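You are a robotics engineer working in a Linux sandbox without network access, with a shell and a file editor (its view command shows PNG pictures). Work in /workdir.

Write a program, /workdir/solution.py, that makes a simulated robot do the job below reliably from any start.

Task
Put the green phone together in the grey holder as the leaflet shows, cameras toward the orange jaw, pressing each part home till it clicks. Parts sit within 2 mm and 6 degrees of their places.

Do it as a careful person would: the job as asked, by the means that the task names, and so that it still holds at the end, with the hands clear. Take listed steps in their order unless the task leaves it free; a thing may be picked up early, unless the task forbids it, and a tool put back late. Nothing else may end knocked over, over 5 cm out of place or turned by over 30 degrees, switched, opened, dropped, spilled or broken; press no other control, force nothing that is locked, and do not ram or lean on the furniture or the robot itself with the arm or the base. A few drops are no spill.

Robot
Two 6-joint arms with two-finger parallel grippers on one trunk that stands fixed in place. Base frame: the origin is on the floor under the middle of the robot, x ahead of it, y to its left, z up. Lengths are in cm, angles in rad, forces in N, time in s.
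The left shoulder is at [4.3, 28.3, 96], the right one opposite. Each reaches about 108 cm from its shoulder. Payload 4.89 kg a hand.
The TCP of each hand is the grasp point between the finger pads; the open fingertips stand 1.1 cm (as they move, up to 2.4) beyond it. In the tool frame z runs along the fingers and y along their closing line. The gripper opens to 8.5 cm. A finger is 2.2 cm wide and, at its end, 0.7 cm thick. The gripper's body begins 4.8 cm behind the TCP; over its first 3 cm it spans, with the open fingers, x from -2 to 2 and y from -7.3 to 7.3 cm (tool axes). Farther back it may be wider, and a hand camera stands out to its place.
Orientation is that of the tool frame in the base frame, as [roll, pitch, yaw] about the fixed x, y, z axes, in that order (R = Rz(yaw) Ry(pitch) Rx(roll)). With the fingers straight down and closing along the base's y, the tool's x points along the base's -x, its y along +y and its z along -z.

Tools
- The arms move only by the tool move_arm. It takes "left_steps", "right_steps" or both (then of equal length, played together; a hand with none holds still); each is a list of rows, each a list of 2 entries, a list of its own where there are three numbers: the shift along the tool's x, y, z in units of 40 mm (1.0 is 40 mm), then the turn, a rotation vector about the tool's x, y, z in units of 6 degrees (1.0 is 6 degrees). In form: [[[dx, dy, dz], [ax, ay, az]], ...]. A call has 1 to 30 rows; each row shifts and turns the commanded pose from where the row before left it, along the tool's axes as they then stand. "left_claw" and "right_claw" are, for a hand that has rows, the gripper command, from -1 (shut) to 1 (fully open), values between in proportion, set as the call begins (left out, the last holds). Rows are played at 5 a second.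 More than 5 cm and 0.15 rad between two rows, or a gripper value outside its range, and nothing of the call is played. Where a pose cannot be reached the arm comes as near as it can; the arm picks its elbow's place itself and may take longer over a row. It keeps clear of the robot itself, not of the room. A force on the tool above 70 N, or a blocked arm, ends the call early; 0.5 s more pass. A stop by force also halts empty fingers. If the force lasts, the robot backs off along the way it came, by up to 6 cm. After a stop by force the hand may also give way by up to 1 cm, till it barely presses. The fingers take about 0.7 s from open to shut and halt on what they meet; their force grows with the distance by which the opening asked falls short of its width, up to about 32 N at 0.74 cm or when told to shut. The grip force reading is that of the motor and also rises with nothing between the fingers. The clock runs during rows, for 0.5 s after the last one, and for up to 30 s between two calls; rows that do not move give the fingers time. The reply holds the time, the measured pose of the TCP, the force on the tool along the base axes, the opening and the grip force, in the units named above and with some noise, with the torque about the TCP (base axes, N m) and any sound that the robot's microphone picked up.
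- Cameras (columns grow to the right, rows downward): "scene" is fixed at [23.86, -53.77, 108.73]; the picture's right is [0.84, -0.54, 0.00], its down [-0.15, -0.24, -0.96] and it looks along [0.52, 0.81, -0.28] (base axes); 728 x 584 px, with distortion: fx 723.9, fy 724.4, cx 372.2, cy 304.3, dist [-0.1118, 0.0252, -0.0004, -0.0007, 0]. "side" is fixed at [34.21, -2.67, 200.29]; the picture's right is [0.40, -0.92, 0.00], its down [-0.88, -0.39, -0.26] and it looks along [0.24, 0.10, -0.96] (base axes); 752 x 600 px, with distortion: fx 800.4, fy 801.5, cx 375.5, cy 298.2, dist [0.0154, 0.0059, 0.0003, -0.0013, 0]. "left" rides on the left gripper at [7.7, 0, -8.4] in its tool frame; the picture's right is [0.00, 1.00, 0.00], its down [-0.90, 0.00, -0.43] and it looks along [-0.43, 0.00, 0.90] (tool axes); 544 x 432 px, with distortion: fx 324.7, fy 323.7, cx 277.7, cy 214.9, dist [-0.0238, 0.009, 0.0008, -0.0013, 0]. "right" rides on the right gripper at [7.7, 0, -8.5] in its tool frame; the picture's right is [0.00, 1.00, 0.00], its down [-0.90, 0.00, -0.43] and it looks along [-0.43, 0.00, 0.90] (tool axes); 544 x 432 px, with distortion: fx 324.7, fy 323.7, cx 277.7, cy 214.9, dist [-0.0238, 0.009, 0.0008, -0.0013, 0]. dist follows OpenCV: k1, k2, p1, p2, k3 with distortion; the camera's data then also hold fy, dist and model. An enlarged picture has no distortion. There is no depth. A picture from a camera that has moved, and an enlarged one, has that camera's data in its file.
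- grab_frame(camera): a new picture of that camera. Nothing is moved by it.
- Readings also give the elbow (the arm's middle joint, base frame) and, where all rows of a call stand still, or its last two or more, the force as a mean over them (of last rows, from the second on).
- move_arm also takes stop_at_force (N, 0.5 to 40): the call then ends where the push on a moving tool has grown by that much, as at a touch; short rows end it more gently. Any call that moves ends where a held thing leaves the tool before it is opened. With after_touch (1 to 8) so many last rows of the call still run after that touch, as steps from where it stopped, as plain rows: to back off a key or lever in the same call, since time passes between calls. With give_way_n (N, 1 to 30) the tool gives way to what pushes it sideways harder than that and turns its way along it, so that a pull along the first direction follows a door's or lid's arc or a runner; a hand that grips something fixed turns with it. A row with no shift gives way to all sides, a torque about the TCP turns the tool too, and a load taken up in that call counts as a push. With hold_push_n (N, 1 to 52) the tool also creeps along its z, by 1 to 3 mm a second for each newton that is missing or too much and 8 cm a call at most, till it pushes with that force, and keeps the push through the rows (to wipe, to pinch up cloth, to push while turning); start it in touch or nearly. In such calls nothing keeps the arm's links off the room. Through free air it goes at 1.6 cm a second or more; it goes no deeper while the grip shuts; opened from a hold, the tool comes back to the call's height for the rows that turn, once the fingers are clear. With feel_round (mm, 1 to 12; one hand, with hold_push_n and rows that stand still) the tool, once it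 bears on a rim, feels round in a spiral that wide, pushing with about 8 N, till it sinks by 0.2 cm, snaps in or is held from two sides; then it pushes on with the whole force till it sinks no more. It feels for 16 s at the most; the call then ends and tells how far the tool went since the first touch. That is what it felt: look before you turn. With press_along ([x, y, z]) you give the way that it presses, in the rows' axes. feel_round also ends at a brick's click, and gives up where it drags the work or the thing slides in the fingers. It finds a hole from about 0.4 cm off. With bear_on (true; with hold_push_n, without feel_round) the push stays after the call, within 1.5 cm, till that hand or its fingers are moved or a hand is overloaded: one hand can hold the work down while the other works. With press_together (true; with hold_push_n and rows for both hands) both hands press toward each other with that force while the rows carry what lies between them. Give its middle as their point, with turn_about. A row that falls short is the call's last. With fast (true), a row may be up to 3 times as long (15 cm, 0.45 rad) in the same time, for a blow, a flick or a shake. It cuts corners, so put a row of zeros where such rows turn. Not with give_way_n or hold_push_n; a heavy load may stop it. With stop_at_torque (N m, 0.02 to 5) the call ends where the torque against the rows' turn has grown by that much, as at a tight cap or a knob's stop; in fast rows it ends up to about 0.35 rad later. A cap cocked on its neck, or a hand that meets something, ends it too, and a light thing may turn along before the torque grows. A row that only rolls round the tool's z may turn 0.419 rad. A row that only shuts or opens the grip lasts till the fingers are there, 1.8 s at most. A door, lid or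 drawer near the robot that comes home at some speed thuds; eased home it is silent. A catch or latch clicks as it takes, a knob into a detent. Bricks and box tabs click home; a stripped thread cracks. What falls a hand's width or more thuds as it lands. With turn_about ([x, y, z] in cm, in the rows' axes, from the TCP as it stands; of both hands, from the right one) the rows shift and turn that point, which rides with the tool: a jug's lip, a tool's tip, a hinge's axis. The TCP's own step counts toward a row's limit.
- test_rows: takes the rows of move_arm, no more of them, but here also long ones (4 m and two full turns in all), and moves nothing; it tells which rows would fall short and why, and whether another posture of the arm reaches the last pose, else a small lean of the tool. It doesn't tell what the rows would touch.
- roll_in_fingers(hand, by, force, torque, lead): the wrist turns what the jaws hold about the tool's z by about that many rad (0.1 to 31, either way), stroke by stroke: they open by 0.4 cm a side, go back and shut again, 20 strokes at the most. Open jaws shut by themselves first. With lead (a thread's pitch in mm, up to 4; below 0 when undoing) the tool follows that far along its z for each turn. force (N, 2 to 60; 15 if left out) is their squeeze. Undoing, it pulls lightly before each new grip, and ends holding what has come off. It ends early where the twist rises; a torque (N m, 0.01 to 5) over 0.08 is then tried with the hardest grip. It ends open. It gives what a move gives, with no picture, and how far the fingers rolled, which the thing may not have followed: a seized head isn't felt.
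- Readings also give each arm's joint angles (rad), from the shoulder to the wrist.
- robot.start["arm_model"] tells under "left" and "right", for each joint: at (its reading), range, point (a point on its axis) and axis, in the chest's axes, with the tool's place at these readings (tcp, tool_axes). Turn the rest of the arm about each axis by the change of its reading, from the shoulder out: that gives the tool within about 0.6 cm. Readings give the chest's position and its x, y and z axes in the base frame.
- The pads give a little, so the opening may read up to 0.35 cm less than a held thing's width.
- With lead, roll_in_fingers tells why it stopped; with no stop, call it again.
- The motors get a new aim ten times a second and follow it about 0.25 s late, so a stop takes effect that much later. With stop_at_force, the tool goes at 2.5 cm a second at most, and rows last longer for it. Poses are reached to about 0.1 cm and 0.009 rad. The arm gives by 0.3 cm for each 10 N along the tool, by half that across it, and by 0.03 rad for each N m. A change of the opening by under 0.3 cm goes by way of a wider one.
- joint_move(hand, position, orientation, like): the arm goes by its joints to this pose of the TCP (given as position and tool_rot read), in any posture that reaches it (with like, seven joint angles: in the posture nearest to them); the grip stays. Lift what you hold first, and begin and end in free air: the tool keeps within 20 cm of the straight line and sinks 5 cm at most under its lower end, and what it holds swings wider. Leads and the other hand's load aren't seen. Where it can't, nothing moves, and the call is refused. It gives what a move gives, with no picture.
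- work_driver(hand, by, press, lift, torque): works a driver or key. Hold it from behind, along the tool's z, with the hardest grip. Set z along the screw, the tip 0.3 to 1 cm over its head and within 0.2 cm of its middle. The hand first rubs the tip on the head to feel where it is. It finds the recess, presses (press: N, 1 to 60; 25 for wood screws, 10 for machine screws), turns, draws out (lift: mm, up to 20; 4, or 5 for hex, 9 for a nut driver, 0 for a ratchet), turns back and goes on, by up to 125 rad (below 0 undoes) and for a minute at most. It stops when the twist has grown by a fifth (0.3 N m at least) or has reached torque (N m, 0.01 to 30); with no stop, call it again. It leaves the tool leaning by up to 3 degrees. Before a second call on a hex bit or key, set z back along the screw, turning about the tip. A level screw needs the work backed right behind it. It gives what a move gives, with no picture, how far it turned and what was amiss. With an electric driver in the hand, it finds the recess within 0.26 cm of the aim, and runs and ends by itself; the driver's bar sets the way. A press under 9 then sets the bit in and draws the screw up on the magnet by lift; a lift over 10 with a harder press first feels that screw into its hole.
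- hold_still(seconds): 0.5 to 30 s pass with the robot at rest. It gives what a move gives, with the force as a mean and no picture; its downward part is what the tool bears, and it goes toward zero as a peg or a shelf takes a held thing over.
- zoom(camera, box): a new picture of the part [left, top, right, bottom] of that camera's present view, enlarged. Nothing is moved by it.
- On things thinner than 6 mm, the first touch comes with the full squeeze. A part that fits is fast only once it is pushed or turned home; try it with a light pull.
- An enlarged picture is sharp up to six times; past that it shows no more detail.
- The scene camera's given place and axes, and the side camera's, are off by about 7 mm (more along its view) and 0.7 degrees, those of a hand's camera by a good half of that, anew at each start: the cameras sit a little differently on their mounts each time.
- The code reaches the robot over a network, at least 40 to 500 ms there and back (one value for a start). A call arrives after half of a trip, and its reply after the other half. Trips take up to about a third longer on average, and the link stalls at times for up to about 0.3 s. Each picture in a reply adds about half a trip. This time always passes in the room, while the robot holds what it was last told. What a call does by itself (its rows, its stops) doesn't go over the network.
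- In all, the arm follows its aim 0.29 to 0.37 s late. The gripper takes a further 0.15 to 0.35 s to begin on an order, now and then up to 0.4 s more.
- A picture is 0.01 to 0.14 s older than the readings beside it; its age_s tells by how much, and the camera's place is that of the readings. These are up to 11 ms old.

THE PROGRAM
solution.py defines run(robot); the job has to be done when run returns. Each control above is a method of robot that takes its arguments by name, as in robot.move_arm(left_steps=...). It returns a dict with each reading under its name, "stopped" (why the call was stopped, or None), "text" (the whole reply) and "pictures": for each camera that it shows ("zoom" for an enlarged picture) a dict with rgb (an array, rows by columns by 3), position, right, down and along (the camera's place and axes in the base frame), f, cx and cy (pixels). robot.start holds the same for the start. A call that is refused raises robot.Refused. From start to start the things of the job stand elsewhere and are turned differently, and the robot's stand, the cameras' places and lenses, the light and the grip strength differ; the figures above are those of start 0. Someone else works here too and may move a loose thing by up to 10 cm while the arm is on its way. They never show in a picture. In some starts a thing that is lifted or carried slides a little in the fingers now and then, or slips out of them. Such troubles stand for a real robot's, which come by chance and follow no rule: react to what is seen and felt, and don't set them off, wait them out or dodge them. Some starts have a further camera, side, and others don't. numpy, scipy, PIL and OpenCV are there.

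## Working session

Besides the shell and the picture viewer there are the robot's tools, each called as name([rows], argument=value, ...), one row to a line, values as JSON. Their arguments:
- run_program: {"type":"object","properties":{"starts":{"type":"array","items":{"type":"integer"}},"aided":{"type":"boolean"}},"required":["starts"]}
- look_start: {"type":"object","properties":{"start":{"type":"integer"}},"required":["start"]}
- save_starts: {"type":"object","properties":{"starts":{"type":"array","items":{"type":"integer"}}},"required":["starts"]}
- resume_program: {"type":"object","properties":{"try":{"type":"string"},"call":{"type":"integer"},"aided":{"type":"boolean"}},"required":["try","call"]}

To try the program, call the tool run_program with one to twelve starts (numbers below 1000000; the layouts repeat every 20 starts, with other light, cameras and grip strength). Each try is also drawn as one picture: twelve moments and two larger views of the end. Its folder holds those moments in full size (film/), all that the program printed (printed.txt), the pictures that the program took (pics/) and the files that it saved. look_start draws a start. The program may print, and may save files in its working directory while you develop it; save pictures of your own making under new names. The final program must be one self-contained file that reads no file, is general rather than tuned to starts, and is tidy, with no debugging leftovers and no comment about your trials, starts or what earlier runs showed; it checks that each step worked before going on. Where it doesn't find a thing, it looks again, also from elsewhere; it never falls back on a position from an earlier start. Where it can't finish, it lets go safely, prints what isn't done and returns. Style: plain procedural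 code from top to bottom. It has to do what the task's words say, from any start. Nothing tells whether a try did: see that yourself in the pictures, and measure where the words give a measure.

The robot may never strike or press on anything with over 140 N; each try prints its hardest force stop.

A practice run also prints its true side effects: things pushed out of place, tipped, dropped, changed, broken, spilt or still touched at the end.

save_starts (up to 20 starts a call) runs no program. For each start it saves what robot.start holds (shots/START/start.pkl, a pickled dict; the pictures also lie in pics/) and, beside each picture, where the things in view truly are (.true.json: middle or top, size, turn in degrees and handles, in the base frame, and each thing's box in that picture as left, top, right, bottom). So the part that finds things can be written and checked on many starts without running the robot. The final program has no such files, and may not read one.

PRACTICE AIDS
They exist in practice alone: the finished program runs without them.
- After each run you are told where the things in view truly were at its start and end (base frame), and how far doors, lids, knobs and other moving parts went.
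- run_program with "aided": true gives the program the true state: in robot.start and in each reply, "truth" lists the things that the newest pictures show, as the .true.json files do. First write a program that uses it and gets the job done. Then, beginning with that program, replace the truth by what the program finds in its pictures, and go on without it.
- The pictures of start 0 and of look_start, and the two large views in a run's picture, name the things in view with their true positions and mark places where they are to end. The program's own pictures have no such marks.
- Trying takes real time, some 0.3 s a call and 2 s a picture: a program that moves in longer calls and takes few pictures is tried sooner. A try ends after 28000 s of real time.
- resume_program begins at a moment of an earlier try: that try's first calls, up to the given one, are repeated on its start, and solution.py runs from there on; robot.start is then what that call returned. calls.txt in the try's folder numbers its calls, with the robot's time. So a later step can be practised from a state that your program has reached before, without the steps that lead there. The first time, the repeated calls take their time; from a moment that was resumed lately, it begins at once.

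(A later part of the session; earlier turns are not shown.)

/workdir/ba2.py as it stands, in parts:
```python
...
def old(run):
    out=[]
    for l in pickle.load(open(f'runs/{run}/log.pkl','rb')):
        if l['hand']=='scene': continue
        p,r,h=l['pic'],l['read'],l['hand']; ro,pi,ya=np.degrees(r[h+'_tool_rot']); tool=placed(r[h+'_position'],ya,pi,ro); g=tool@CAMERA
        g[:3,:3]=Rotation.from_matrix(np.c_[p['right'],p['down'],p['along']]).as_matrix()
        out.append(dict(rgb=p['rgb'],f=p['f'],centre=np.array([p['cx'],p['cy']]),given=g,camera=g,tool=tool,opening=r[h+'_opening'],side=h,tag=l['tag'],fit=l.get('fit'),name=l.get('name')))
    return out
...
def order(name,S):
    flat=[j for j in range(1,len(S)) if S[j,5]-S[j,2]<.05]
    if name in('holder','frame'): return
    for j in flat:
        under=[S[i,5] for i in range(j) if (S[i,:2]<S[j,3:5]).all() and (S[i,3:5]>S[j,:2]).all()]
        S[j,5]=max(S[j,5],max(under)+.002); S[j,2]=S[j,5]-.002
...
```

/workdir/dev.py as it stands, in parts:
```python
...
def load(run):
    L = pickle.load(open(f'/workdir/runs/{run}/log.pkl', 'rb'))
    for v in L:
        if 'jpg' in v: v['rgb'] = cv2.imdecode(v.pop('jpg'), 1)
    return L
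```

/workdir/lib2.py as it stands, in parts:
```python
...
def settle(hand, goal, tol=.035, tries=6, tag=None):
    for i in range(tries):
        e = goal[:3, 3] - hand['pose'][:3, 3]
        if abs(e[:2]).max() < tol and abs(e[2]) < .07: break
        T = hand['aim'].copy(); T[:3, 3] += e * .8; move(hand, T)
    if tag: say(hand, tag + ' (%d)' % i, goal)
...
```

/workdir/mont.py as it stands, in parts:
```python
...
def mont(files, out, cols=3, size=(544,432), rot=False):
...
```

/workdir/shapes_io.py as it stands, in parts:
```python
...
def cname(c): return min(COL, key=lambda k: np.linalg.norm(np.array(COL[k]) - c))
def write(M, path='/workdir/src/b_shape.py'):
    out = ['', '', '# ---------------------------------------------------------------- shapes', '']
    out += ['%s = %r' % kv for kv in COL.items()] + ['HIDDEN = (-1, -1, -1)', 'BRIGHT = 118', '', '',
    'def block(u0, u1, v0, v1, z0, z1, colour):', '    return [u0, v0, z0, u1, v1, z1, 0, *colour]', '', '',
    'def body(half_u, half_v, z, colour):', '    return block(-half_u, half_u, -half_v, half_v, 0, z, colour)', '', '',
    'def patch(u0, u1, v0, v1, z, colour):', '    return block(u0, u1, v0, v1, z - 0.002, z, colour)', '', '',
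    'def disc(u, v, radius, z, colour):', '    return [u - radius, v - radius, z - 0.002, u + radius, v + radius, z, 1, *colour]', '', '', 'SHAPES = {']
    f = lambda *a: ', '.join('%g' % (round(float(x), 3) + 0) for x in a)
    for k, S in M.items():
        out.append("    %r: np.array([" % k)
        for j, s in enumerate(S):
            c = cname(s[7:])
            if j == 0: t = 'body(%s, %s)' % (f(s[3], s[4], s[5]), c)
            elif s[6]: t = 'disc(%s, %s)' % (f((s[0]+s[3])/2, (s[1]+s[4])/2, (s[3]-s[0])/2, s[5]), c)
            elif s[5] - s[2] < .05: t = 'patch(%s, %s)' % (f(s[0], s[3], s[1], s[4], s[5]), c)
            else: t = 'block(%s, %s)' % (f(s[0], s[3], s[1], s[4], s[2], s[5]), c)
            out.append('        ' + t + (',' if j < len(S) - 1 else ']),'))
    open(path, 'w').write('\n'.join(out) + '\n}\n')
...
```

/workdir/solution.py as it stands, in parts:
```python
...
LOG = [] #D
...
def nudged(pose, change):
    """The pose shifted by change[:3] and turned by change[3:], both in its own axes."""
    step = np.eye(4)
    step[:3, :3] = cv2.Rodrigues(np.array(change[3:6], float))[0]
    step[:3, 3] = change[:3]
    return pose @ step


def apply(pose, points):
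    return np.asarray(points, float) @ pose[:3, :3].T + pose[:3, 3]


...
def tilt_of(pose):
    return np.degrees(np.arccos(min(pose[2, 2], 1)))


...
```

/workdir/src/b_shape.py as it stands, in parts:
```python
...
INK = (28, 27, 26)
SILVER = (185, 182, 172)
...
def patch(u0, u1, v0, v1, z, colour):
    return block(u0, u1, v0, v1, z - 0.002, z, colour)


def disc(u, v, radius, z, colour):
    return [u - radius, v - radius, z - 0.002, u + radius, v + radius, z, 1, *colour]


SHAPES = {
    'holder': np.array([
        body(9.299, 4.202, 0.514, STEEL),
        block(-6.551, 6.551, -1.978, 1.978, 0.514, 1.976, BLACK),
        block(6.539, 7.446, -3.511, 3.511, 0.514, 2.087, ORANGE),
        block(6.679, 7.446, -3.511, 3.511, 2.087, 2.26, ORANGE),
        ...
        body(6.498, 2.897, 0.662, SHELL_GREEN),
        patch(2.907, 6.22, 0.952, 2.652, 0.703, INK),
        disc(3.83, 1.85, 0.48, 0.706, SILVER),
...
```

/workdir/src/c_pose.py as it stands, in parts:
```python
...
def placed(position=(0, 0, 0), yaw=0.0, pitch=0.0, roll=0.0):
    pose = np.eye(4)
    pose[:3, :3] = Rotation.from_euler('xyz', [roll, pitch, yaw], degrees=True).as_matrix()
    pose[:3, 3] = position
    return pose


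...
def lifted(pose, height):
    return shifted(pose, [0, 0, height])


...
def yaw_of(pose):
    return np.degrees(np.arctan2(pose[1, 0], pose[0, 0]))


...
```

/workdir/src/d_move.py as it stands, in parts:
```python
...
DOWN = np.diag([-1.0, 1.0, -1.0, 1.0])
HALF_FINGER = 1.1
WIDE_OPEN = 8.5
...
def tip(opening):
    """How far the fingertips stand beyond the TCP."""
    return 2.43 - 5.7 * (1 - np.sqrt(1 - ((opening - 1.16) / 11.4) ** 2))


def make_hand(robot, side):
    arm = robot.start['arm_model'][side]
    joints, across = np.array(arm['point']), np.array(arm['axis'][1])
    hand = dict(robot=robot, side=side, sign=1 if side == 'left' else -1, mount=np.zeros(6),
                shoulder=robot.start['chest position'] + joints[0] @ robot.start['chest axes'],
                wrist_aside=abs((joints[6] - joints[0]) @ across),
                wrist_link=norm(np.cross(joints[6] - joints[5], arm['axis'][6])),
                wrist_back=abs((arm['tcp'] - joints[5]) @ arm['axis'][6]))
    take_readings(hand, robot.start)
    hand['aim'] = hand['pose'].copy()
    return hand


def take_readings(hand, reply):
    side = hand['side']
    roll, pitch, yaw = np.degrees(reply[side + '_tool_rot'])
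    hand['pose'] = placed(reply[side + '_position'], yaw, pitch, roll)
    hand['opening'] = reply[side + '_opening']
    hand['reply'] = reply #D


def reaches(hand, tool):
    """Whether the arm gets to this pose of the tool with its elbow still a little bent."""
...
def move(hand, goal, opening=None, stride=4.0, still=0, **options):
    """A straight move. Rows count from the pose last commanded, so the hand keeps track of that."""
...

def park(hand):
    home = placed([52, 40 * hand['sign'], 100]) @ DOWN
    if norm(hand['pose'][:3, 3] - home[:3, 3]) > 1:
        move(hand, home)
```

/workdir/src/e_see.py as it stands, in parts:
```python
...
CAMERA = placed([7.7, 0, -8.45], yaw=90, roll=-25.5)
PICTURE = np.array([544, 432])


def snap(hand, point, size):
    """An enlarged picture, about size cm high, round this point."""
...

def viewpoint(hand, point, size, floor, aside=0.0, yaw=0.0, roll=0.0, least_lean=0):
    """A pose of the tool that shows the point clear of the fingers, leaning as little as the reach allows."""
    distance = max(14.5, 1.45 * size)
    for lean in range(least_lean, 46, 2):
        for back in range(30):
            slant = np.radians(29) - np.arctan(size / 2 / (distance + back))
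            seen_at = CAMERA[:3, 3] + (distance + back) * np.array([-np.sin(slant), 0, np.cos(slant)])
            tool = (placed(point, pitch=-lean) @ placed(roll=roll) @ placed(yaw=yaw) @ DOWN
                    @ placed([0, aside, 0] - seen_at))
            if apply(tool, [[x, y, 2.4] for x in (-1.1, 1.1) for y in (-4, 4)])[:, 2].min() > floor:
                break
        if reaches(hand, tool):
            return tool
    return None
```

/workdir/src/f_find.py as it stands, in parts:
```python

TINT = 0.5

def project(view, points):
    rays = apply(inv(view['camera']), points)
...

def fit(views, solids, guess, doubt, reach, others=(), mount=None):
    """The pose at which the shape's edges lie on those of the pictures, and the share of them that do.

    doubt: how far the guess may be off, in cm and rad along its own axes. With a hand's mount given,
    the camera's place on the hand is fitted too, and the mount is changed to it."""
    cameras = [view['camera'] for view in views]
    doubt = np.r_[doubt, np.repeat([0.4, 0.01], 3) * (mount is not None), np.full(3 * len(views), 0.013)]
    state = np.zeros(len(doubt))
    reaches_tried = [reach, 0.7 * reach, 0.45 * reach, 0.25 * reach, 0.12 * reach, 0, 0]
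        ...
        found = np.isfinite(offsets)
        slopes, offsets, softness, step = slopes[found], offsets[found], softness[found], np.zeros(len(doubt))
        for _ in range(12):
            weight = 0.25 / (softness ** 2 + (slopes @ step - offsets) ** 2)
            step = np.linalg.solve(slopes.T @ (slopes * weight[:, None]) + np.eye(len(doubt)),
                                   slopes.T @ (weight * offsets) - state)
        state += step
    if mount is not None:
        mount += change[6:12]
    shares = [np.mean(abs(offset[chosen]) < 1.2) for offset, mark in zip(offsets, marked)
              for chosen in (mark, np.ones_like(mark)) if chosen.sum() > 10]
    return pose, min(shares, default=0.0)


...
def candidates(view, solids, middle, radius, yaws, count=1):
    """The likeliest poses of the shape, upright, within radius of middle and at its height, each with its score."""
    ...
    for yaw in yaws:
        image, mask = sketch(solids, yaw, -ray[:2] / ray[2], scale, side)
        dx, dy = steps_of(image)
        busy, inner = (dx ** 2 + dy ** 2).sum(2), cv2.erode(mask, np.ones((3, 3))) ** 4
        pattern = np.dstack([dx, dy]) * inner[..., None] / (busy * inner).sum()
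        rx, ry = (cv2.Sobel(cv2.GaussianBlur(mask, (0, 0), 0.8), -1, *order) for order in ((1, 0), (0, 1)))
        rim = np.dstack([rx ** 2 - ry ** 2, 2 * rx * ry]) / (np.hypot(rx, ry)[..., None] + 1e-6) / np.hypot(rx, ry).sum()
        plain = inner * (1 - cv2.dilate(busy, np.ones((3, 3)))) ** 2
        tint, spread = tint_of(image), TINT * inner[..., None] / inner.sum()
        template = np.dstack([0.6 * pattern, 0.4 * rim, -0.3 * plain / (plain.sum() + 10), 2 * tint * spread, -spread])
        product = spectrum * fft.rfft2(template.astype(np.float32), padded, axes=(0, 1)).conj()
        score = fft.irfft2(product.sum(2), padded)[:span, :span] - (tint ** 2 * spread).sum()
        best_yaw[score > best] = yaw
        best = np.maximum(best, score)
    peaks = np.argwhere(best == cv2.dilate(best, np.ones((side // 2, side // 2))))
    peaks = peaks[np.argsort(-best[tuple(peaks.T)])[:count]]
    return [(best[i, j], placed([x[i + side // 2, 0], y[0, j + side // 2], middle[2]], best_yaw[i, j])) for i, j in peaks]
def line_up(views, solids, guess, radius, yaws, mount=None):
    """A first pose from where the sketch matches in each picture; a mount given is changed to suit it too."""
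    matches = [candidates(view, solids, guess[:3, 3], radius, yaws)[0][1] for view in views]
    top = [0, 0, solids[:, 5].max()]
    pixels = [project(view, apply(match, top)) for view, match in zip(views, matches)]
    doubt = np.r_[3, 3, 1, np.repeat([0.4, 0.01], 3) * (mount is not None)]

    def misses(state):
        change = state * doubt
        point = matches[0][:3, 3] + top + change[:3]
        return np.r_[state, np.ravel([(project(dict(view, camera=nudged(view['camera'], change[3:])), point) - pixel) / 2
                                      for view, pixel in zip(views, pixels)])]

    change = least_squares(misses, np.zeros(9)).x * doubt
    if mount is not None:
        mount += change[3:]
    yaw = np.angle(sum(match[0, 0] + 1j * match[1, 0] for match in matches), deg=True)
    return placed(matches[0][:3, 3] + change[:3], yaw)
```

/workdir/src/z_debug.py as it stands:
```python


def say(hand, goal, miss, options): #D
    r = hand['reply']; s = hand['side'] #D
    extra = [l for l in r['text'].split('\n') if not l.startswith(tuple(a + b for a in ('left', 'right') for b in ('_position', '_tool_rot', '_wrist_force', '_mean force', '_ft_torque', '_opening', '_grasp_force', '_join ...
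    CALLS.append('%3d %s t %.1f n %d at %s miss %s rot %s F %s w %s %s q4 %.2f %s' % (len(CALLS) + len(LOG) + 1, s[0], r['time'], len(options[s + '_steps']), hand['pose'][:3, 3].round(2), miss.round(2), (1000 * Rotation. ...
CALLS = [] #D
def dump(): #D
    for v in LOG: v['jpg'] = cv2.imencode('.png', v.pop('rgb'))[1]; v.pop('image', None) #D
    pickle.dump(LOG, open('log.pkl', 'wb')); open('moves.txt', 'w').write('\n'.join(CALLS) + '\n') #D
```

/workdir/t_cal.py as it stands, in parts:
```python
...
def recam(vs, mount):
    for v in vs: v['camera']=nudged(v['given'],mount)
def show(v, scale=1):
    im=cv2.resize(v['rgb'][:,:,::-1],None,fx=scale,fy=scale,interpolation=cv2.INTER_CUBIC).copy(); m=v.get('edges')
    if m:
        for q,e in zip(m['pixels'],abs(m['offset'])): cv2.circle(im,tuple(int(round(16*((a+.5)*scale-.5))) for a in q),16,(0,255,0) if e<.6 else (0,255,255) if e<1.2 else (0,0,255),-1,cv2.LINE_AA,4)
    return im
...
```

```bash
cd /workdir; python3 - <<'E'
p='src/b_shape.py'; s=open(p).read()
i=s.index("        patch(2.907, 6.22, 0.952")
s=s[:i]+"""        patch(2.908, 6.22, 0.951, 2.651, 0.707, INK),
        disc(3.813, 1.851, 0.455, 0.766, SILVER),
        disc(3.808, 1.848, 0.361, 0.769, INK),
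        disc(5.419, 1.852, 0.555, 0.766, SILVER),
        disc(5.415, 1.849, 0.46, 0.769, INK)]),
}
"""
open(p,'w').write(s)
p='src/f_find.py'; s=open(p).read()
s=s.replace("\nTINT = 0.5\n","\n").replace("TINT * inner","0.5 * inner")
open(p,'w').write(s)
E
cat > t_held.py <<'E'
from ba2 import *
V=old('016_start1'); hands=pickle.load(open('my/hands.pkl','rb'))
M={h['side']:h['mount'] for h in hands if h['run']=='old'}
TH={t['name']:t['pose'] for h in hands if h['run']=='old' for t in h['things']}
for v in V: recam([v],M[v['side']])
PLACE={'main board':(3.833,-.879,.35),'earpiece':(5.775,-.062,.35),'main camera':(5.433,1.823,.35),'wide camera':(3.83,1.823,.35),'usb board':(-5.63,1.111,.35),'vibration motor':(-4.378,1.612,.35),'loudspeaker':(-5.038,-1.587,.35),'battery':(-.686,0,.35),'board cover':(3.833,-.879,.65),'port cover':(-5.63,1.111,.65),'back shell':(0,0,.35)}
F=placed([69.976,-.013,76.0],.04)
def e(T): return '%s %s'%(T[:3,3].round(2),Rotation.from_matrix(T[:3,:3]).as_euler('xyz',degrees=True).round(1))
ims=[];others=[(SHAPES['frame'],F)]
print([v['tag'] for v in V[:5]])
for i,(name,pl) in enumerate(PLACE.items()):
    b,h,l,p=V[4*i:4*i+4]; S=SHAPES[name]
    B,q=fit([b],S,TH[name],[.1,.1,.1,.01,.01,.03],.15); s='%-8s before %s q%.2f'%(name[:8],e(inv(TH[name])@B),q)
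    g=h['fit']['pose'] if isinstance(h['fit'],dict) else h['fit']
    ims.append(show(b))
    g0=placed(g[:3,3],yaw_of(TH[name])); T,q=fit([h],S,g0,[.3,.1,.1,.05,.05,.01],.25); s+=' | held %s q%.2f'%(e(inv(h['tool']@DOWN)@T),q); ims.append(show(h))
    P=F@placed(pl)
    for v in(l,p):
        T,q=fit([v],S,lifted(P,.05*(v is l)),[.1,.1,.1,.05,.05,.05],.2,others); s+=' | %s q%.2f'%(e(inv(P)@T),q); ims.append(show(v))
    others.append((S,P)); print(s)
mont(ims[:24],'my/t.png',4,(400,318)); mont(ims[24:],'my/t2.png',4,(400,318))
E
python3 t_held.py
```

```text
['before', 'held', 'left', 'pressed', 'before']
main boa before [-0.02 -0.01  0.  ] [0.1 0.2 0. ] q0.91 | held [-0.03 -0.02 -2.29] [-0.2 -0.2 -0.2] q0.82 | [ 0.01 -0.01  0.18] [-0.1  0.1 -0.8] q0.95 | [-0.   -0.01  0.06] [-0.2  0.1 -0.9] q0.88
earpiece before [-0.01  0.   -0.03] [-0.1 -0.1  0. ] q1.00 | held [ 0.06  0.01 -2.44] [ 0.9 -0.2 -0.1] q1.00 | [ 0.01 -0.02  0.2 ] [ 0.2 -0.9 -1. ] q0.99 | [ 0.   -0.02  0.06] [-0.5  0.7 -1.1] q0.85
main cam before [-0.03  0.02  0.09] [-0.   0.2 -0. ] q0.95 | held [ 0.03 -0.01 -2.51] [ 0.1 -0.6 -0.2] q0.96 | [-0.01 -0.04  0.25] [0.  0.2 0. ] q0.95 | [-0.03 -0.02  0.13] [0.1 0.3 0.1] q0.96
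wide cam before [ 0.01  0.03 -0.02] [-0.1 -0.  -0. ] q1.00 | held [ 0.31  0.02 -2.59] [ 1.5 -0.1 -0.1] q1.00 | [0.05 0.03 0.1 ] [-0.2 -0.4 -0.2] q1.00 | [ 0.04 -0.   -0.02] [-0.3 -0.2 -0.2] q0.86
usb boar before [0.03 0.01 0.02] [-0.  -0.3 -0. ] q0.91 | held [-0.05 -0.02 -2.18] [-1.4  0.1 -0.1] q0.62 | [ 0.01 -0.05  0.11] [-1.1 -0.5  0.4] q0.83 | [-0.01 -0.02  0.04] [-0.3 -0.1  0.7] q0.77
vibratio before [-0.03  0.    0.07] [-0.1 -0.4 -0.1] q1.00 | held [-0.01 -0.01 -2.33] [-0.  -0.5 -0.5] q1.00 | [ 0.01 -0.03  0.23] [ 0.1 -0.1  0.3] q1.00 | [-0.02  0.    0.07] [-0.1 -0.   0.2] q1.00
loudspea before [0.01 0.   0.01] [-0.1 -0.2 -0. ] q1.00 | held [-0.03 -0.   -2.51] [ 0.2 -0.2 -0.1] q1.00 | [0.06 0.04 0.14] [ 0.2 -0.2 -0.1] q1.00 | [ 0.03 -0.    0.03] [ 0.  -0.  -0.2] q0.92
battery  before [-0.    0.01  0.01] [-0.  -0.1 -0. ] q1.00 | held [-0.01  0.   -2.29] [-0.2 -0.1  0.2] q0.99 | [-0.01 -0.01  0.02] [ 0.  -0.1  0.1] q1.00 | [ 0.02 -0.01  0.02] [-0.  -0.1  0.1] q1.00
board co before [0.01 0.   0.02] [-0.1 -0.1 -0. ] q1.00 | held [ 0.    0.   -2.14] [-0.2 -0.7 -0.2] q1.00 | [-0.06 -0.03  0.2 ] [-0.4 -3.9 -0.2] q0.93 | [ 0.01 -0.02  0.08] [-0.1 -0.   0.1] q1.00
port cov before [ 0.   -0.    0.03] [-0. -0. -0.] q1.00 | held [ 0.05 -0.02 -2.07] [-6.4 -0.4  0.4] q1.00 | [-0.02 -0.03  0.18] [-0.1  0.1 -5. ] q1.00 | [0.02 0.01 0.11] [-0.1  0.1 -4.9] q1.00
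back she before [-0.03 -0.02  0.01] [ 0.1 -0.3 -0.1] q0.93 | held [-0.15  0.03 -1.85] [-0.1  0.7 -0.8] q0.77 | [-0.03 -0.01  0.07] [ 0.2 -0.1  0.3] q0.77 | [-0.05 -0.02  0.07] [ 0.5 -0.1  0.3] q0.94
```

```bash
cd /workdir; python3 - <<'E'
p='src/f_find.py'; s=open(p).read()
s=s.replace('''def fit(views''','''def remount(views, mount, change):
    mount += change
    for view in views:
        view['camera'] = nudged(view['given'], mount)


def fit(views''')
s=s.replace("        mount += change[6:12]\n","        remount(views, mount, change[6:12])\n").replace("        mount += change[3:]\n","        remount(views, mount, change[3:])\n")
open(p,'w').write(s)
p='src/d_move.py'; s=open(p).read()
s=s.replace("""mount=np.zeros(6),
""","""mount=np.zeros(6), clicked=False,
""")
s=s.replace("""    hand['reply'] = reply #D
""","""    hand['squeeze'] = reply[side + '_grasp_force']
    hand['reply'] = reply #D
""")
s=s.replace("""    take_readings(hand, reply)
    miss =""","""    take_readings(hand, reply)
    hand['clicked'] |= 'snap' in reply['text']
    miss =""")
s=s.replace('''def park(hand):''','''def settle(hand, goal, within=0.04):
    """Repeats a move till the hand stands close enough."""
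    for _ in range(8):
        move(hand, goal)
        if norm((hand['pose'][:3, 3] - goal[:3, 3]) * [1, 1, 0.6]) < within:
            return


def touch(hand, goal, force=3):
    """Goes slowly toward the goal, and tells whether something was met on the way."""
    return move(hand, goal, stride=0.15, stop_at_force=force)['stopped'] is not None


def rise(hand, height, opening=None):
    """Goes straight up till the fingertips are at this height."""
    move(hand, lifted(hand['aim'], max(0, height - apply(hand['pose'], [0, 0, tip(hand['opening'])])[2])), opening, 1.5)


def park(hand):''')
open(p,'w').write(s)
p='src/e_see.py'; s=open(p).read()
s=s.replace("def viewpoint(hand, point, size, floor, aside","def viewpoint(hand, point, size, aside").replace(".min() > floor:",".min() > hand['table'] + CLEAR:")
s=s.replace("PICTURE = np.array([544, 432])\n","PICTURE = np.array([544, 432])\nCLEAR = 4.3\n")
s+='''

def look(hand, point, size, slants, opening=None):
    """Pictures of the point from those of these viewpoints that the arm reaches."""
    views = []
    for slant in slants:
        tool = viewpoint(hand, point, size, **slant)
        if tool is not None:
            move(hand, tool, opening, still=2)
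            views.append(snap(hand, point, size))
    return views
'''
open(p,'w').write(s)
E
cat > src/g_work.py <<'E'


# ---------------------------------------------------------------- finding the things

# The parts in the leaflet's order. For each: its place (the frame's on the holder, the others' on the frame),
# where along u it is gripped, and how high over its foot the fingertips are then.
PARTS = {
    'frame': ((0, 0, 2.0), 0, -0.15),
    'main board': ((3.833, -0.879, 0.35), 0, -0.1),
    'earpiece': ((5.775, -0.062, 0.35), 0, 0.08),
    'main camera': ((5.433, 1.823, 0.35), 0, 0.13),
    'wide camera': ((3.83, 1.823, 0.35), -0.35, 0.08),
    'usb board': ((-5.63, 1.111, 0.35), 0, -0.12),
    'vibration motor': ((-4.378, 1.612, 0.35), 0, 0.05),
    'loudspeaker': ((-5.038, -1.587, 0.35), 0, 0.13),
    'battery': ((-0.686, 0, 0.35), 0, 0.08),
    'board cover': ((3.833, -0.879, 0.65), 0, -0.15),
    'port cover': ((-5.63, 1.111, 0.65), 0, -0.15),
    'back shell': ((0, 0, 0.35), 0, 0.2),
}
TABLE_GUESS = 74
TABLE_SPOTS = [(80, 5), (75, -20), (75, 30), (60, 5), (90, 5)]
SPOTS_ROUND_HOLDER = [(-5, -16), (-5, 17), (0, 0), (-16, 0), (-16, -20), (-16, 20), (-3, -32), (-3, 32), (8, -14), (8, 14)]
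STEREO = [dict(aside=3), dict(aside=-3)]
ALL_ROUND = [dict(yaw=70), dict(roll=22), dict(aside=3), dict(least_lean=30), dict(roll=-22), dict(yaw=-70)]
GOOD_SHARE = 0.55


def size_of(name):
    """How much a close picture of the thing has to show."""
    return max(4.5, 2 * np.hypot(*SHAPES[name][0, 3:5]) + 1)


def width_of(name):
    return 2 * SHAPES[name][0, 4]


def place_of(hand, name):
    """Where the part belongs, by what this hand's camera has seen."""
    return hand['holder' if name == 'frame' else 'frame'] @ placed(PARTS[name][0])


def built_before(hand, name):
    """The holder and the parts that go in before this one, as shapes with their poses."""
    earlier = list(PARTS)[:list(PARTS).index(name)]
    return [(SHAPES['holder'], hand['holder'])] + [
        (SHAPES[part], hand['frame'] if part == 'frame' else place_of(hand, part)) for part in earlier]


def make_room(hands, hand):
    for other in hands:
        if other is not hand:
            park(other)


def nearer_hand(hands, point):
    return min(hands, key=lambda hand: norm(hand['shoulder'] - point))


def calibrate(hands, hand, name, guess, others=()):
    """Looks at a standing thing from all round: that gives its pose, and the camera's place on the hand."""
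    make_room(hands, hand)
    solids, mount = SHAPES[name], hand['mount'].copy()
    for _ in range(2):
        views = look(hand, guess[:3, 3] + [0, 0, solids[:, 5].max()], size_of(name), ALL_ROUND, WIDE_OPEN)
        if len(views) < 4:
            break
        pose = line_up(views, solids, guess, 2.5, yaw_of(guess) + np.arange(-8, 9, 2), hand['mount'])
        for reach in (0.35, 0.12):
            pose, share = fit(views, solids, pose, [1, 1, 1, 0, 0, 0.05], reach, others, hand['mount'])
        note('calibrate', hand, name, pose, share, views, hand['mount']) #D
        if share > GOOD_SHARE:
            return pose
        hand['mount'][:] = mount
    return None


def find_holder(hands):
    """Gives each hand the holder's pose and the table's height."""
    for spot in TABLE_SPOTS:
        point = np.array([*spot, TABLE_GUESS], float)
        scout = nearer_hand(hands, point)
        make_room(hands, scout)
        for view in look(scout, point, 38, [{}], WIDE_OPEN):
            score, pose = candidates(view, SHAPES['holder'], point, 25, range(0, 360, 6))[0]
            note('scout', scout, 'holder', pose, score, [view]) #D
            if score < 0.2:
                continue
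            for hand in sorted(hands, key=lambda hand: hand is not scout):
                pose = hand['holder'] = calibrate(hands, hand, 'holder', pose)
                if pose is None:
                    break
                hand['table'] = pose[2, 3]
            else:
                return
    raise RuntimeError('the holder was not found')


def measure(hand, name, guess):
    """The part's pose from two close pictures, or None if it isn't near the guess."""
    solids, others = SHAPES[name], built_before(hand, name)
    for _ in range(2):
        views = look(hand, guess[:3, 3], size_of(name), STEREO, min(width_of(name) + 1, WIDE_OPEN))
        if len(views) < 2:
            return None
        rough = line_up(views, solids, guess, 1.5, yaw_of(guess) + np.arange(-15, 16, 3))
        reach = 0.1 + 0.02 * size_of(name)
        pose, share = max((fit(views, solids, start, [1, 1, 1, 0.1, 0.1, 0.1], reach, others) for start in (rough, guess)),
                          key=lambda fitted: fitted[1])
        note('measure', hand, name, pose, share, views, guess) #D
        if share > GOOD_SHARE:
            return pose
        if norm(rough[:3, 3] - guess[:3, 3]) < 0.5:
            return None
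        guess = rough
    return None


def search(hands, name, last_seen):
    """Looks the bench over for a loose part, first where it was last seen. Gives the hand that saw it, and its pose."""
    holder = hands[0]['holder']
    spots = [apply(holder, [u, v, 1.2]) for u, v in SPOTS_ROUND_HOLDER]
    large = size_of(name) > 6
    spots[:2] = spots[1::-1] if large else spots[:2]
    if last_seen is not None:
        spots.insert(0, np.r_[last_seen[:2, 3], spots[0][2]])
    for slant in ({}, dict(least_lean=16, yaw=30)):
        for point in spots:
            scout, size = nearer_hand(hands, point), 38 if large else 28
            make_room(hands, scout)
            for view in look(scout, point, size, [slant], WIDE_OPEN):
                for score, guess in candidates(view, SHAPES[name], point, 0.55 * size, range(0, 360, 10), 3):
                    note('scout', scout, name, guess, score, [view]) #D
                    hand = plan_grip(hands, name, guess)[0]
                    if score < 0.25 or hand is None:
                        continue
                    make_room(hands, hand)
                    pose = measure(hand, name, guess)
                    if pose is not None:
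                        return hand, pose
    raise RuntimeError(f'the {name} was not found')


# ---------------------------------------------------------------- handling the parts

def grip_on(name, lean):
    """The tool's pose in the part's axes. The more it leans, the nearer to the fingertips' lower corner it grips."""
    _, along, height = PARTS[name]
    slope = np.tan(np.radians(lean))
    from_corner = min(HALF_FINGER, 0.17 / (slope + 1e-9))
    return (placed([along, 0, height + from_corner * slope / 2], pitch=-lean) @ DOWN
            @ placed([from_corner - HALF_FINGER, 0, -tip(width_of(name))]))


def plan_grip(hands, name, pose):
    """The hand and the grip that reach both the part and its place with the least lean."""
    for lean in range(0, 31, 2):
        grip = grip_on(name, lean)
        for hand in sorted(hands, key=lambda hand: norm(hand['shoulder'] - pose[:3, 3])):
            if all(reaches(hand, lifted(end @ grip, 3)) for end in (pose, place_of(hand, name))):
                return hand, grip
    return None, None


def holds(hand, name):
    return hand['squeeze'] > 10 and abs(hand['opening'] - width_of(name)) < 0.35


def let_go(hand, name):
    """Opens the fingers a little, while they bear lightly on what is under them, and draws them up."""
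    move(hand, lifted(hand['aim'], -0.12), width_of(name) + 0.35, still=1)
    note('released', hand, name, hand['pose'], 0, []) #D
    rise(hand, hand['table'] + CLEAR)


def pick(hand, name, pose, grip):
    """Grips the part and gives its pose in the tool's axes, or None if that failed."""
    width, gap = width_of(name), 0.8
    move(hand, lifted(pose @ grip, 1.8), width + gap, still=2)
    view = snap(hand, pose[:3, 3], size_of(name))
    seen, share = fit([view], SHAPES[name], pose, [0.3, 0.3, 0.02, 0.01, 0.01, 0.05], 0.2, built_before(hand, name))
    note('check', hand, name, seen, share, [view], pose) #D
    if share < GOOD_SHARE or norm(seen[:3, 3] - pose[:3, 3]) > 0.15:
        rise(hand, hand['table'] + CLEAR)
        return None
    goal = pose @ grip
    move(hand, lifted(goal, 0.9))
    if touch(hand, goal, 4):
        goal[2, 3] = hand['pose'][2, 3] + tip(width) - tip(width + gap)
    if goal[2, 3] - (pose @ grip)[2, 3] + PARTS[name][2] < SHAPES[name][0, 5] - 0.08:
        settle(hand, goal, 0.06)
        for opening in (width + 0.2, width - 0.12, width - 0.6):
            move(hand, hand['aim'], opening)
        if holds(hand, name):
            return inv(hand['pose']) @ pose
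        move(hand, hand['aim'], width + gap)
    rise(hand, hand['table'] + CLEAR)
    return None


def see_held(hand, name, held):
    """The part's pose in the tool's axes now, or None: it may have slid along the pads or swung between them."""
    guess, others = hand['pose'] @ held, built_before(hand, name)
    view = snap(hand, guess[:3, 3], size_of(name))
    pose, share = fit([view], SHAPES[name], guess, [0.1, 0.1, 0.015, 0.05, 0.01, 0.005], 0.15, others)
    note('held', hand, name, pose, share, [view], guess) #D
    slid, slid_share = fit([view], SHAPES[name], guess, [0.5, 0.1, 0.3, 0.05, 0.2, 0.005], 0.4, others)
    note('slid', hand, name, slid, slid_share, [view], guess) #D
    if slid_share > share + 0.1:
        pose, share = slid, slid_share
    if share < 0.4:
        return None
    change = inv(guess) @ pose
    return held @ placed(change[:3, 3], pitch=np.degrees(np.arctan2(-change[2, 0], change[0, 0])))


def set_down(hand, name, held):
    """Carries the held part to its place and leaves it there. Tells whether it got that far."""
    place = place_of(hand, name)
    height = place[2, 3] + 1.5
    rise(hand, height)
    for attempt in range(8):
        if not holds(hand, name):
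            return False
        move(hand, lifted(place @ inv(held), 1.5 if attempt == 0 else 0.8), still=1)
        held = see_held(hand, name, held) if holds(hand, name) else None
        if held is None:
            return False
        settle(hand, lifted(place @ inv(held), 0.65))
        touch(hand, lifted(place @ inv(held), -0.3))
        off = (inv(place) @ hand['pose'] @ held)[:3, 3]
        note('touch', hand, name, hand['pose'] @ held, attempt, [], place) #D
        if hand['clicked'] or (abs(off[:2]).max() < 0.045 + 0.008 * attempt and off[2] < 0.6):
            break
    let_go(hand, name)
    return True


def carry(hand, name, pose, grip):
    """Takes the part from where it lies to its place, and tells where it should be now."""
    held = pick(hand, name, pose, grip)
    if held is None:
        return pose
    if set_down(hand, name, held):
        return place_of(hand, name)
    lost_at = hand['pose'] @ held
    rise(hand, hand['table'] + CLEAR)
    if not holds(hand, name):
        return lost_at
    above = pose @ inv(held)
    above[2, 3] = hand['pose'][2, 3]
    move(hand, above)
    touch(hand, lifted(pose @ inv(held), -0.3))
    let_go(hand, name)
    return pose


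def press(hand, name, pose):
    """Presses on the part's middle with an edge of the shut fingertips, harder by steps, till it clicks."""
    for lean in range(12, 40, 2):
        goal = (placed(pose[:3, 3] + [0, 0, SHAPES[name][:, 5].max()], yaw_of(pose), -lean) @ DOWN
                @ placed([-HALF_FINGER, 0, -tip(0)]))
        if reaches(hand, lifted(goal, 1.5)):
            break
    move(hand, lifted(goal, 1.5), 0, still=3)
    settle(hand, lifted(goal, 0.5), 0.1)
    for force in (3,) if name == 'frame' else (3, 6, 10, 14):
        touch(hand, lifted(goal, -1.2), force)
        note('press', hand, name, hand['pose'] @ inv(goal) @ pose, force, [], place_of(hand, name)) #D
        if hand['clicked']:
            break
    rise(hand, hand['table'] + CLEAR)


def lies_at(pose, place, shift, turn, height):
    off = inv(place) @ pose
    return norm(off[:2, 3]) < shift and abs(yaw_of(off)) < turn and off[2, 3] < height and tilt_of(off) < 2 * turn


def put_in(hands, name):
    """Looks where the part is and does what that calls for, till it is seen to be home."""
    for hand in hands:
        hand['clicked'] = False
    guess, pressed = None, False
    for _ in range(14):
        pose = None if guess is None else measure(hand, name, guess)
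        if pose is None:
            hand, pose = search(hands, name, guess)
        place = place_of(hand, name)
        note('lies', hand, name, pose, 0, [], place) #D
        if hand['clicked'] or (pressed and name == 'frame'):
            if lies_at(pose, place, 0.2, 6, 0.2):
                return pose
            hand['clicked'] = False
        if not pressed and lies_at(pose, place, 0.14, 4, 0.45):
            press(hand, name, pose)
            guess, pressed = pose, True
            continue
        hand, grip = plan_grip(hands, name, pose)
        if hand is None:
            raise RuntimeError(f'the {name} lies out of reach')
        make_room(hands, hand)
        guess, pressed = carry(hand, name, pose, grip), False
    raise RuntimeError(f'the {name} did not go home')


def run(robot):
    hands = [make_hand(robot, side) for side in ('left', 'right')]
    for hand in hands:
        hand['table'] = TABLE_GUESS
    to_do = list(PARTS)
    try:
        find_holder(hands)
        for name in PARTS:
            pose = put_in(hands, name)
            if name == 'frame':
                for hand in hands:
                    hand['frame'] = calibrate(hands, hand, name, pose, built_before(hand, name))
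                    if hand['frame'] is None:
                        raise RuntimeError('the frame could not be measured in the holder')
            to_do.remove(name)
        print('The phone is together.')
    except (RuntimeError, robot.Refused) as trouble:
        print(f'Stopped: {trouble}. Not put in: {", ".join(to_do)}.')
    except Exception: traceback.print_exc() #D
    for hand in hands:
        rise(hand, hand['table'] + CLEAR)
        park(hand)
    dump() #D
E
cat >> src/z_debug.py <<'E'
NOTES = [] #D
T0 = time.time() #D
def note(kind, hand, name, pose, share, views, ref=None): #D
    rel = pose if ref is None or ref.shape != (4, 4) else inv(ref) @ pose #D
    CALLS.append('    # %s %s %s q %.2f %s %s views %s %s' % (kind, hand['side'][0], name, share, rel[:3, 3].round(2), Rotation.from_matrix(rel[:3, :3]).as_euler('xyz', degrees=True).round(1), [v['index'] for v in views], ref if ref is not None and ref.shape == (6,) else '')) #D
    NOTES.append(dict(kind=kind, side=hand['side'], name=name, pose=pose.copy(), share=share, views=[v['index'] for v in views], ref=None if ref is None else ref.copy(), mount=hand['mount'].copy(), holder=hand.get('holder'), frame=hand.get('frame'), time=hand['reply']['time'], tool=hand['pose'], clicked=hand['clicked'], call=COUNT[0] + len(LOG))) #D
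COUNT = [0] #D
E
python3 - <<'E'
p='/workdir/src/z_debug.py'; s=open(p).read()
s=s.replace("    CALLS.append('%3d %s t","    COUNT[0] += 1; CALLS.append('%3d %s t").replace("(len(CALLS) + len(LOG) + 1, s[0]","(COUNT[0] + len(LOG), s[0]")
s=s.replace("open('moves.txt', 'w')","pickle.dump(NOTES, open('notes.pkl', 'wb')); print('calls', COUNT[0], 'pictures', len(LOG), 'real', round(time.time() - T0)); open('moves.txt', 'w')")
s=s.replace("cv2.imencode('.png', v.pop('rgb'))[1]; v.pop('image', None)","cv2.imencode('.png', v.pop('rgb'))[1]; v.pop('edges', None)")
open(p,'w').write(s)
E
cat > build.py <<'E'
import sys, re
parts = 'a_head b_shape c_pose d_move e_see f_find g_work'.split()
s = ''.join(open(f'/workdir/src/{p}.py').read() for p in parts)
if 'final' in sys.argv:
    s = ''.join(l for l in s.splitlines(True) if not l.rstrip().endswith('#D'))
else:
    s += open('/workdir/src/z_debug.py').read()
    for extra in sys.argv[1:]: s += '\n' + open(extra).read()
compile(s, 'solution.py', 'exec'); open('/workdir/solution.py', 'w').write(s); print(len(s.splitlines()), 'lines')
E
python3 build.py; python3 -m pyflakes solution.py 2>&1 | head; df -h /workdir | tail -1
cat > t_false.py <<'E'
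from t_cal import *
hands=pickle.load(open('my/hands.pkl','rb'))
for h in hands[:12]:
    if h['side']!='right' or h['run'][-2:] not in('36','24'): continue
    for t in h['things'][1:]:
        vs=t['views']; recam(vs,h['mount']); out=[]
        for k in list(PARTS)[1:]:
            if size_of(k)>6: continue
            s,g=candidates(vs[0],SHAPES[k],t['pose'][:3,3],1.5,range(0,360,10))[0]
            r=line_up(vs,SHAPES[k],g,1.5,yaw_of(g)+np.arange(-6,7,3))
            T,q=fit(vs,SHAPES[k],r,[1,1,1,.1,.1,.1],.2)
            if q>.3 or k==t['name']: out.append('%s s%.2f q%.2f'%(k,s,q))
        print(h['run'],t['name'],'=>',out)
E
python3 t_false.py
```

```text
954 lines
python3.13: No module named pyflakes
/dev/vda        252G  2.4G   79G   3% /
017_start36 main board => ['main board s0.72 q0.97', 'board cover s0.29 q0.31']
017_start36 loudspeaker => ['main camera s0.14 q0.35', 'loudspeaker s0.70 q1.00']
017_start36 main camera => ['main camera s0.67 q1.00']
017_start36 vibration motor => ['vibration motor s0.76 q0.94', 'port cover s0.10 q0.31']
017_start36 usb board => ['usb board s0.55 q0.90', 'port cover s0.15 q0.40']
017_start36 earpiece => ['earpiece s0.76 q1.00', 'vibration motor s0.19 q0.33']
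017_start36 wide camera => ['main camera s0.04 q0.41', 'wide camera s0.58 q1.00']
017_start36 board cover => ['board cover s0.82 q0.89', 'port cover s0.48 q0.53']
017_start36 port cover => ['port cover s0.81 q0.88']
017_start24 main board => ['main board s0.75 q0.87', 'board cover s0.32 q0.36']
017_start24 loudspeaker => ['main camera s0.11 q0.33', 'loudspeaker s0.75 q1.00']
017_start24 main camera => ['main camera s0.64 q0.99']
017_start24 vibration motor => ['vibration motor s0.85 q0.97']
017_start24 usb board => ['usb board s0.54 q0.82', 'port cover s0.17 q0.36']
017_start24 earpiece => ['earpiece s0.79 q0.99']
017_start24 wide camera => ['wide camera s0.58 q0.99']
017_start24 board cover => ['board cover s0.86 q0.99']
017_start24 port cover => ['port cover s0.82 q1.00']
```

```bash
cd /workdir; sed -i 's/^GOOD_SHARE = 0.55/GOOD_SHARE = 0.6/' src/g_work.py; python3 build.py
```

```text
954 lines
```

run_program(starts=[21,56,44])

```text
start 21: the program ran to its end; ended at 671 s after 526 calls; force stops 0; side effects: none; picture: runs/018_start21/film.png
truly, at the start (base frame, cm): bare phone frame middle [68.1, 12.0, 75.5], turned -90.0 degrees; main board middle [62.9, -13.8, 75.4], turned -92.0 degrees; main camera middle [73.9, -13.4, 75.5], turned -92.0 degrees; earpiece middle [68.3, -23.8, 75.4], turned -92.0 degrees; wide camera middle [68.5, -18.4, 75.5], turned -92.0 degrees; usb board middle [73.5, -24.0, 75.4], turned -92.0 degrees; vibration motor middle [73.7, -18.6, 75.4], turned -92.0 degrees; loudspeaker middle [68.7, -13.2, 75.5], turned -92.0 degrees; slim battery middle [75.4, 20.5, 75.4], turned -90.0 degrees; board cover middle [62.6, -21.8, 75.3], turned -92.0 degrees; port cover middle [57.6, -18.0, 75.3], turned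 -92.0 degrees; green back shell middle [62.4, 20.4, 75.0], turned -90.0 degrees; large parts mat middle [68.1, 16.2, 74.6], turned -90.0 degrees; green phone leaflet middle [90.8, 4.2, 88.5], turned -86.0 degrees; red tape gun middle [72.4, 40.4, 76.9], turned 10.0 degrees; small parts mat middle [65.9, -18.3, 74.6], turned -92.0 degrees
truly, at the end (base frame, cm): bare phone frame middle [70.0, 0.0, 76.4], turned -90.0 degrees; main board middle [73.8, -0.9, 76.6], turned -90.0 degrees; main camera middle [75.4, 1.8, 76.8], turned -90.0 degrees; earpiece middle [75.7, -0.1, 76.7], turned -90.0 degrees; wide camera middle [73.8, 1.8, 76.7], turned -90.0 degrees; usb board middle [64.3, 1.1, 76.6], turned -90.0 degrees; vibration motor middle [65.6, 1.6, 76.7], turned -90.0 degrees; loudspeaker middle [64.9, -1.6, 76.7], turned -90.0 degrees; slim battery middle [69.3, 0.0, 76.7], turned -90.0 degrees; board cover middle [73.8, -0.9, 76.9], turned -90.0 degrees; port cover middle [64.3, 1.1, 76.9], turned -91.0 degrees; green back shell middle [70.0, 0.0, 76.9], turned -90.0 degrees; red tape gun middle [72.4, 40.4, 76.9], turned 10.0 degrees; brown return carton right bottom flap middle [61.3, 60.0, 74.4], turned to -0.0 degrees (shut 90.0, open 0.0); brown return carton back bottom flap middle [60.9, 63.0, 75.1], turned to 0.0 degrees (shut 90.0, open 0.0); small parts mat middle [65.9, -18.3, 74.6], turned -92.0 degrees
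truly, parts that move: light switch rocker turns from -7 (shut) to 7 (open) degrees: 7 at the start, 7 to 7 on the way, 7 at the end; brown return carton right bottom flap turns from 90 (shut) to 0 (open) degrees: -0 at the start, -0 to -0 on the way, -0 at the end; brown return carton back bottom flap turns from 90 (shut) to 0 (open) degrees: 0 at the start, 0 to 0 on the way, 0 at the end
The phone is together.
calls 393 pictures 133 real 855

start 56: the program ran to its end; ended at 827 s after 629 calls; force stops 0; side effects: none; picture: runs/018_start56/film.png
truly, at the start (base frame, cm): bare phone frame middle [89.6, 5.1, 75.5], turned -94.0 degrees; main board middle [80.9, -16.8, 75.4], turned -88.0 degrees; main camera middle [91.8, -15.6, 75.5], turned -88.0 degrees; earpiece middle [87.0, -26.4, 75.4], turned -88.0 degrees; wide camera middle [86.8, -21.0, 75.5], turned -88.0 degrees; usb board middle [92.2, -26.2, 75.4], turned -88.0 degrees; vibration motor middle [92.0, -20.8, 75.4], turned -88.0 degrees; loudspeaker middle [86.6, -15.8, 75.5], turned -88.0 degrees; slim battery middle [97.6, 13.0, 75.4], turned -94.0 degrees; board cover middle [81.2, -24.8, 75.3], turned -88.0 degrees; port cover middle [75.8, -21.4, 75.3], turned -88.0 degrees; green back shell middle [84.6, 13.9, 75.0], turned -94.0 degrees; large parts mat middle [89.9, 9.3, 74.6], turned -94.0 degrees; small parts mat middle [84.2, -21.1, 74.6], turned -88.0 degrees
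truly, at the end (base frame, cm): bare phone frame middle [90.0, -5.0, 76.4], turned -90.0 degrees; main board middle [93.8, -5.9, 76.6], turned -89.0 degrees; main camera middle [95.4, -3.2, 76.8], turned -90.0 degrees; earpiece middle [95.7, -5.1, 76.7], turned -90.0 degrees; wide camera middle [93.8, -3.2, 76.7], turned -90.0 degrees; usb board middle [84.3, -3.9, 76.6], turned -90.0 degrees; vibration motor middle [85.6, -3.4, 76.7], turned -90.0 degrees; loudspeaker middle [84.9, -6.6, 76.7], turned -90.0 degrees; slim battery middle [89.3, -5.0, 76.7], turned -90.0 degrees; board cover middle [93.8, -5.9, 76.9], turned -87.0 degrees; port cover middle [84.3, -3.9, 76.9], turned -90.0 degrees; green back shell middle [90.0, -5.0, 76.9], turned -90.0 degrees; brown return carton right bottom flap middle [81.3, 55.0, 74.4], turned to -0.0 degrees (shut 90.0, open 0.0); brown return carton back bottom flap middle [80.9, 58.0, 75.1], turned to 0.0 degrees (shut 90.0, open 0.0)
truly, parts that move: light switch rocker turns from -7 (shut) to 7 (open) degrees: 7 at the start, 7 to 7 on the way, 7 at the end; brown return carton right bottom flap turns from 90 (shut) to 0 (open) degrees: -0 at the start, -0 to -0 on the way, -0 at the end; brown return carton back bottom flap turns from 90 (shut) to 0 (open) degrees: 0 at the start, 0 to 0 on the way, 0 at the end; brown return carton right wall turns from 90 (shut) to 0 (open) degrees: 2 at the start, 2 to 2 on the way, 2 at the end
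The phone is together.
calls 487 pictures 142 real 1058

start 44: the program ran to its end; ended at 1216 s after 793 calls; force stops 0; side effects: none; picture: runs/018_start44/film.png
truly, at the start (base frame, cm): bare phone frame middle [70.5, 6.8, 75.5], turned -90.0 degrees; main board middle [66.6, -17.4, 75.4], turned -101.0 degrees; main camera middle [77.5, -18.7, 75.5], turned -101.0 degrees; earpiece middle [70.4, -28.1, 75.4], turned -101.0 degrees; wide camera middle [71.5, -22.8, 75.5], turned -101.0 degrees; usb board middle [75.5, -29.1, 75.4], turned -101.0 degrees; vibration motor middle [76.6, -23.8, 75.4], turned -101.0 degrees; loudspeaker middle [72.4, -17.7, 75.5], turned -101.0 degrees; slim battery middle [77.9, 15.2, 75.4], turned -90.0 degrees; board cover middle [65.1, -25.2, 75.3], turned -101.0 degrees; port cover middle [60.7, -20.7, 75.3], turned -101.0 degrees; green back shell middle [57.1, 10.9, 74.7], turned -158.0 degrees; large parts mat middle [70.5, 11.0, 74.6], turned -90.0 degrees; small parts mat middle [68.9, -22.3, 74.6], turned -101.0 degrees; red tape gun middle [72.4, 35.4, 76.9], turned 10.0 degrees; green phone leaflet middle [91.9, -5.0, 88.5], turned -90.0 degrees
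truly, at the end (base frame, cm): bare phone frame middle [70.0, -5.0, 76.4], turned -90.0 degrees; main board middle [73.8, -5.9, 76.6], turned -90.0 degrees; main camera middle [75.4, -3.2, 76.8], turned -90.0 degrees; earpiece middle [75.8, -5.1, 76.7], turned -90.0 degrees; wide camera middle [73.8, -3.2, 76.7], turned -90.0 degrees; usb board middle [64.4, -3.9, 76.6], turned -90.0 degrees; vibration motor middle [65.6, -3.4, 76.7], turned -90.0 degrees; loudspeaker middle [65.0, -6.6, 76.7], turned -90.0 degrees; slim battery middle [69.3, -5.0, 76.7], turned -91.0 degrees; board cover middle [73.8, -5.9, 76.9], turned -92.0 degrees; port cover middle [64.4, -3.9, 76.9], turned -91.0 degrees; green back shell middle [70.0, -5.0, 76.9], turned -90.0 degrees; brown return carton right bottom flap middle [61.3, 55.0, 74.4], turned to -0.0 degrees (shut 90.0, open 0.0); brown return carton back bottom flap middle [60.9, 58.0, 75.1], turned to 0.0 degrees (shut 90.0, open 0.0); red tape gun middle [72.4, 35.4, 76.9], turned 10.0 degrees; brown return carton right wall middle [69.0, 55.0, 74.4], turned to 2.0 degrees (shut 90.0, open 0.0)
truly, parts that move: light switch rocker turns from -7 (shut) to 7 (open) degrees: 7 at the start, 7 to 7 on the way, 7 at the end; brown return carton right bottom flap turns from 90 (shut) to 0 (open) degrees: -0 at the start, -0 to -0 on the way, -0 at the end; brown return carton back bottom flap turns from 90 (shut) to 0 (open) degrees: 0 at the start, 0 to 0 on the way, 0 at the end; brown return carton right wall turns from 90 (shut) to 0 (open) degrees: 2 at the start, 2 to 2 on the way, 2 at the end
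The phone is together.
calls 596 pictures 197 real 1422
```

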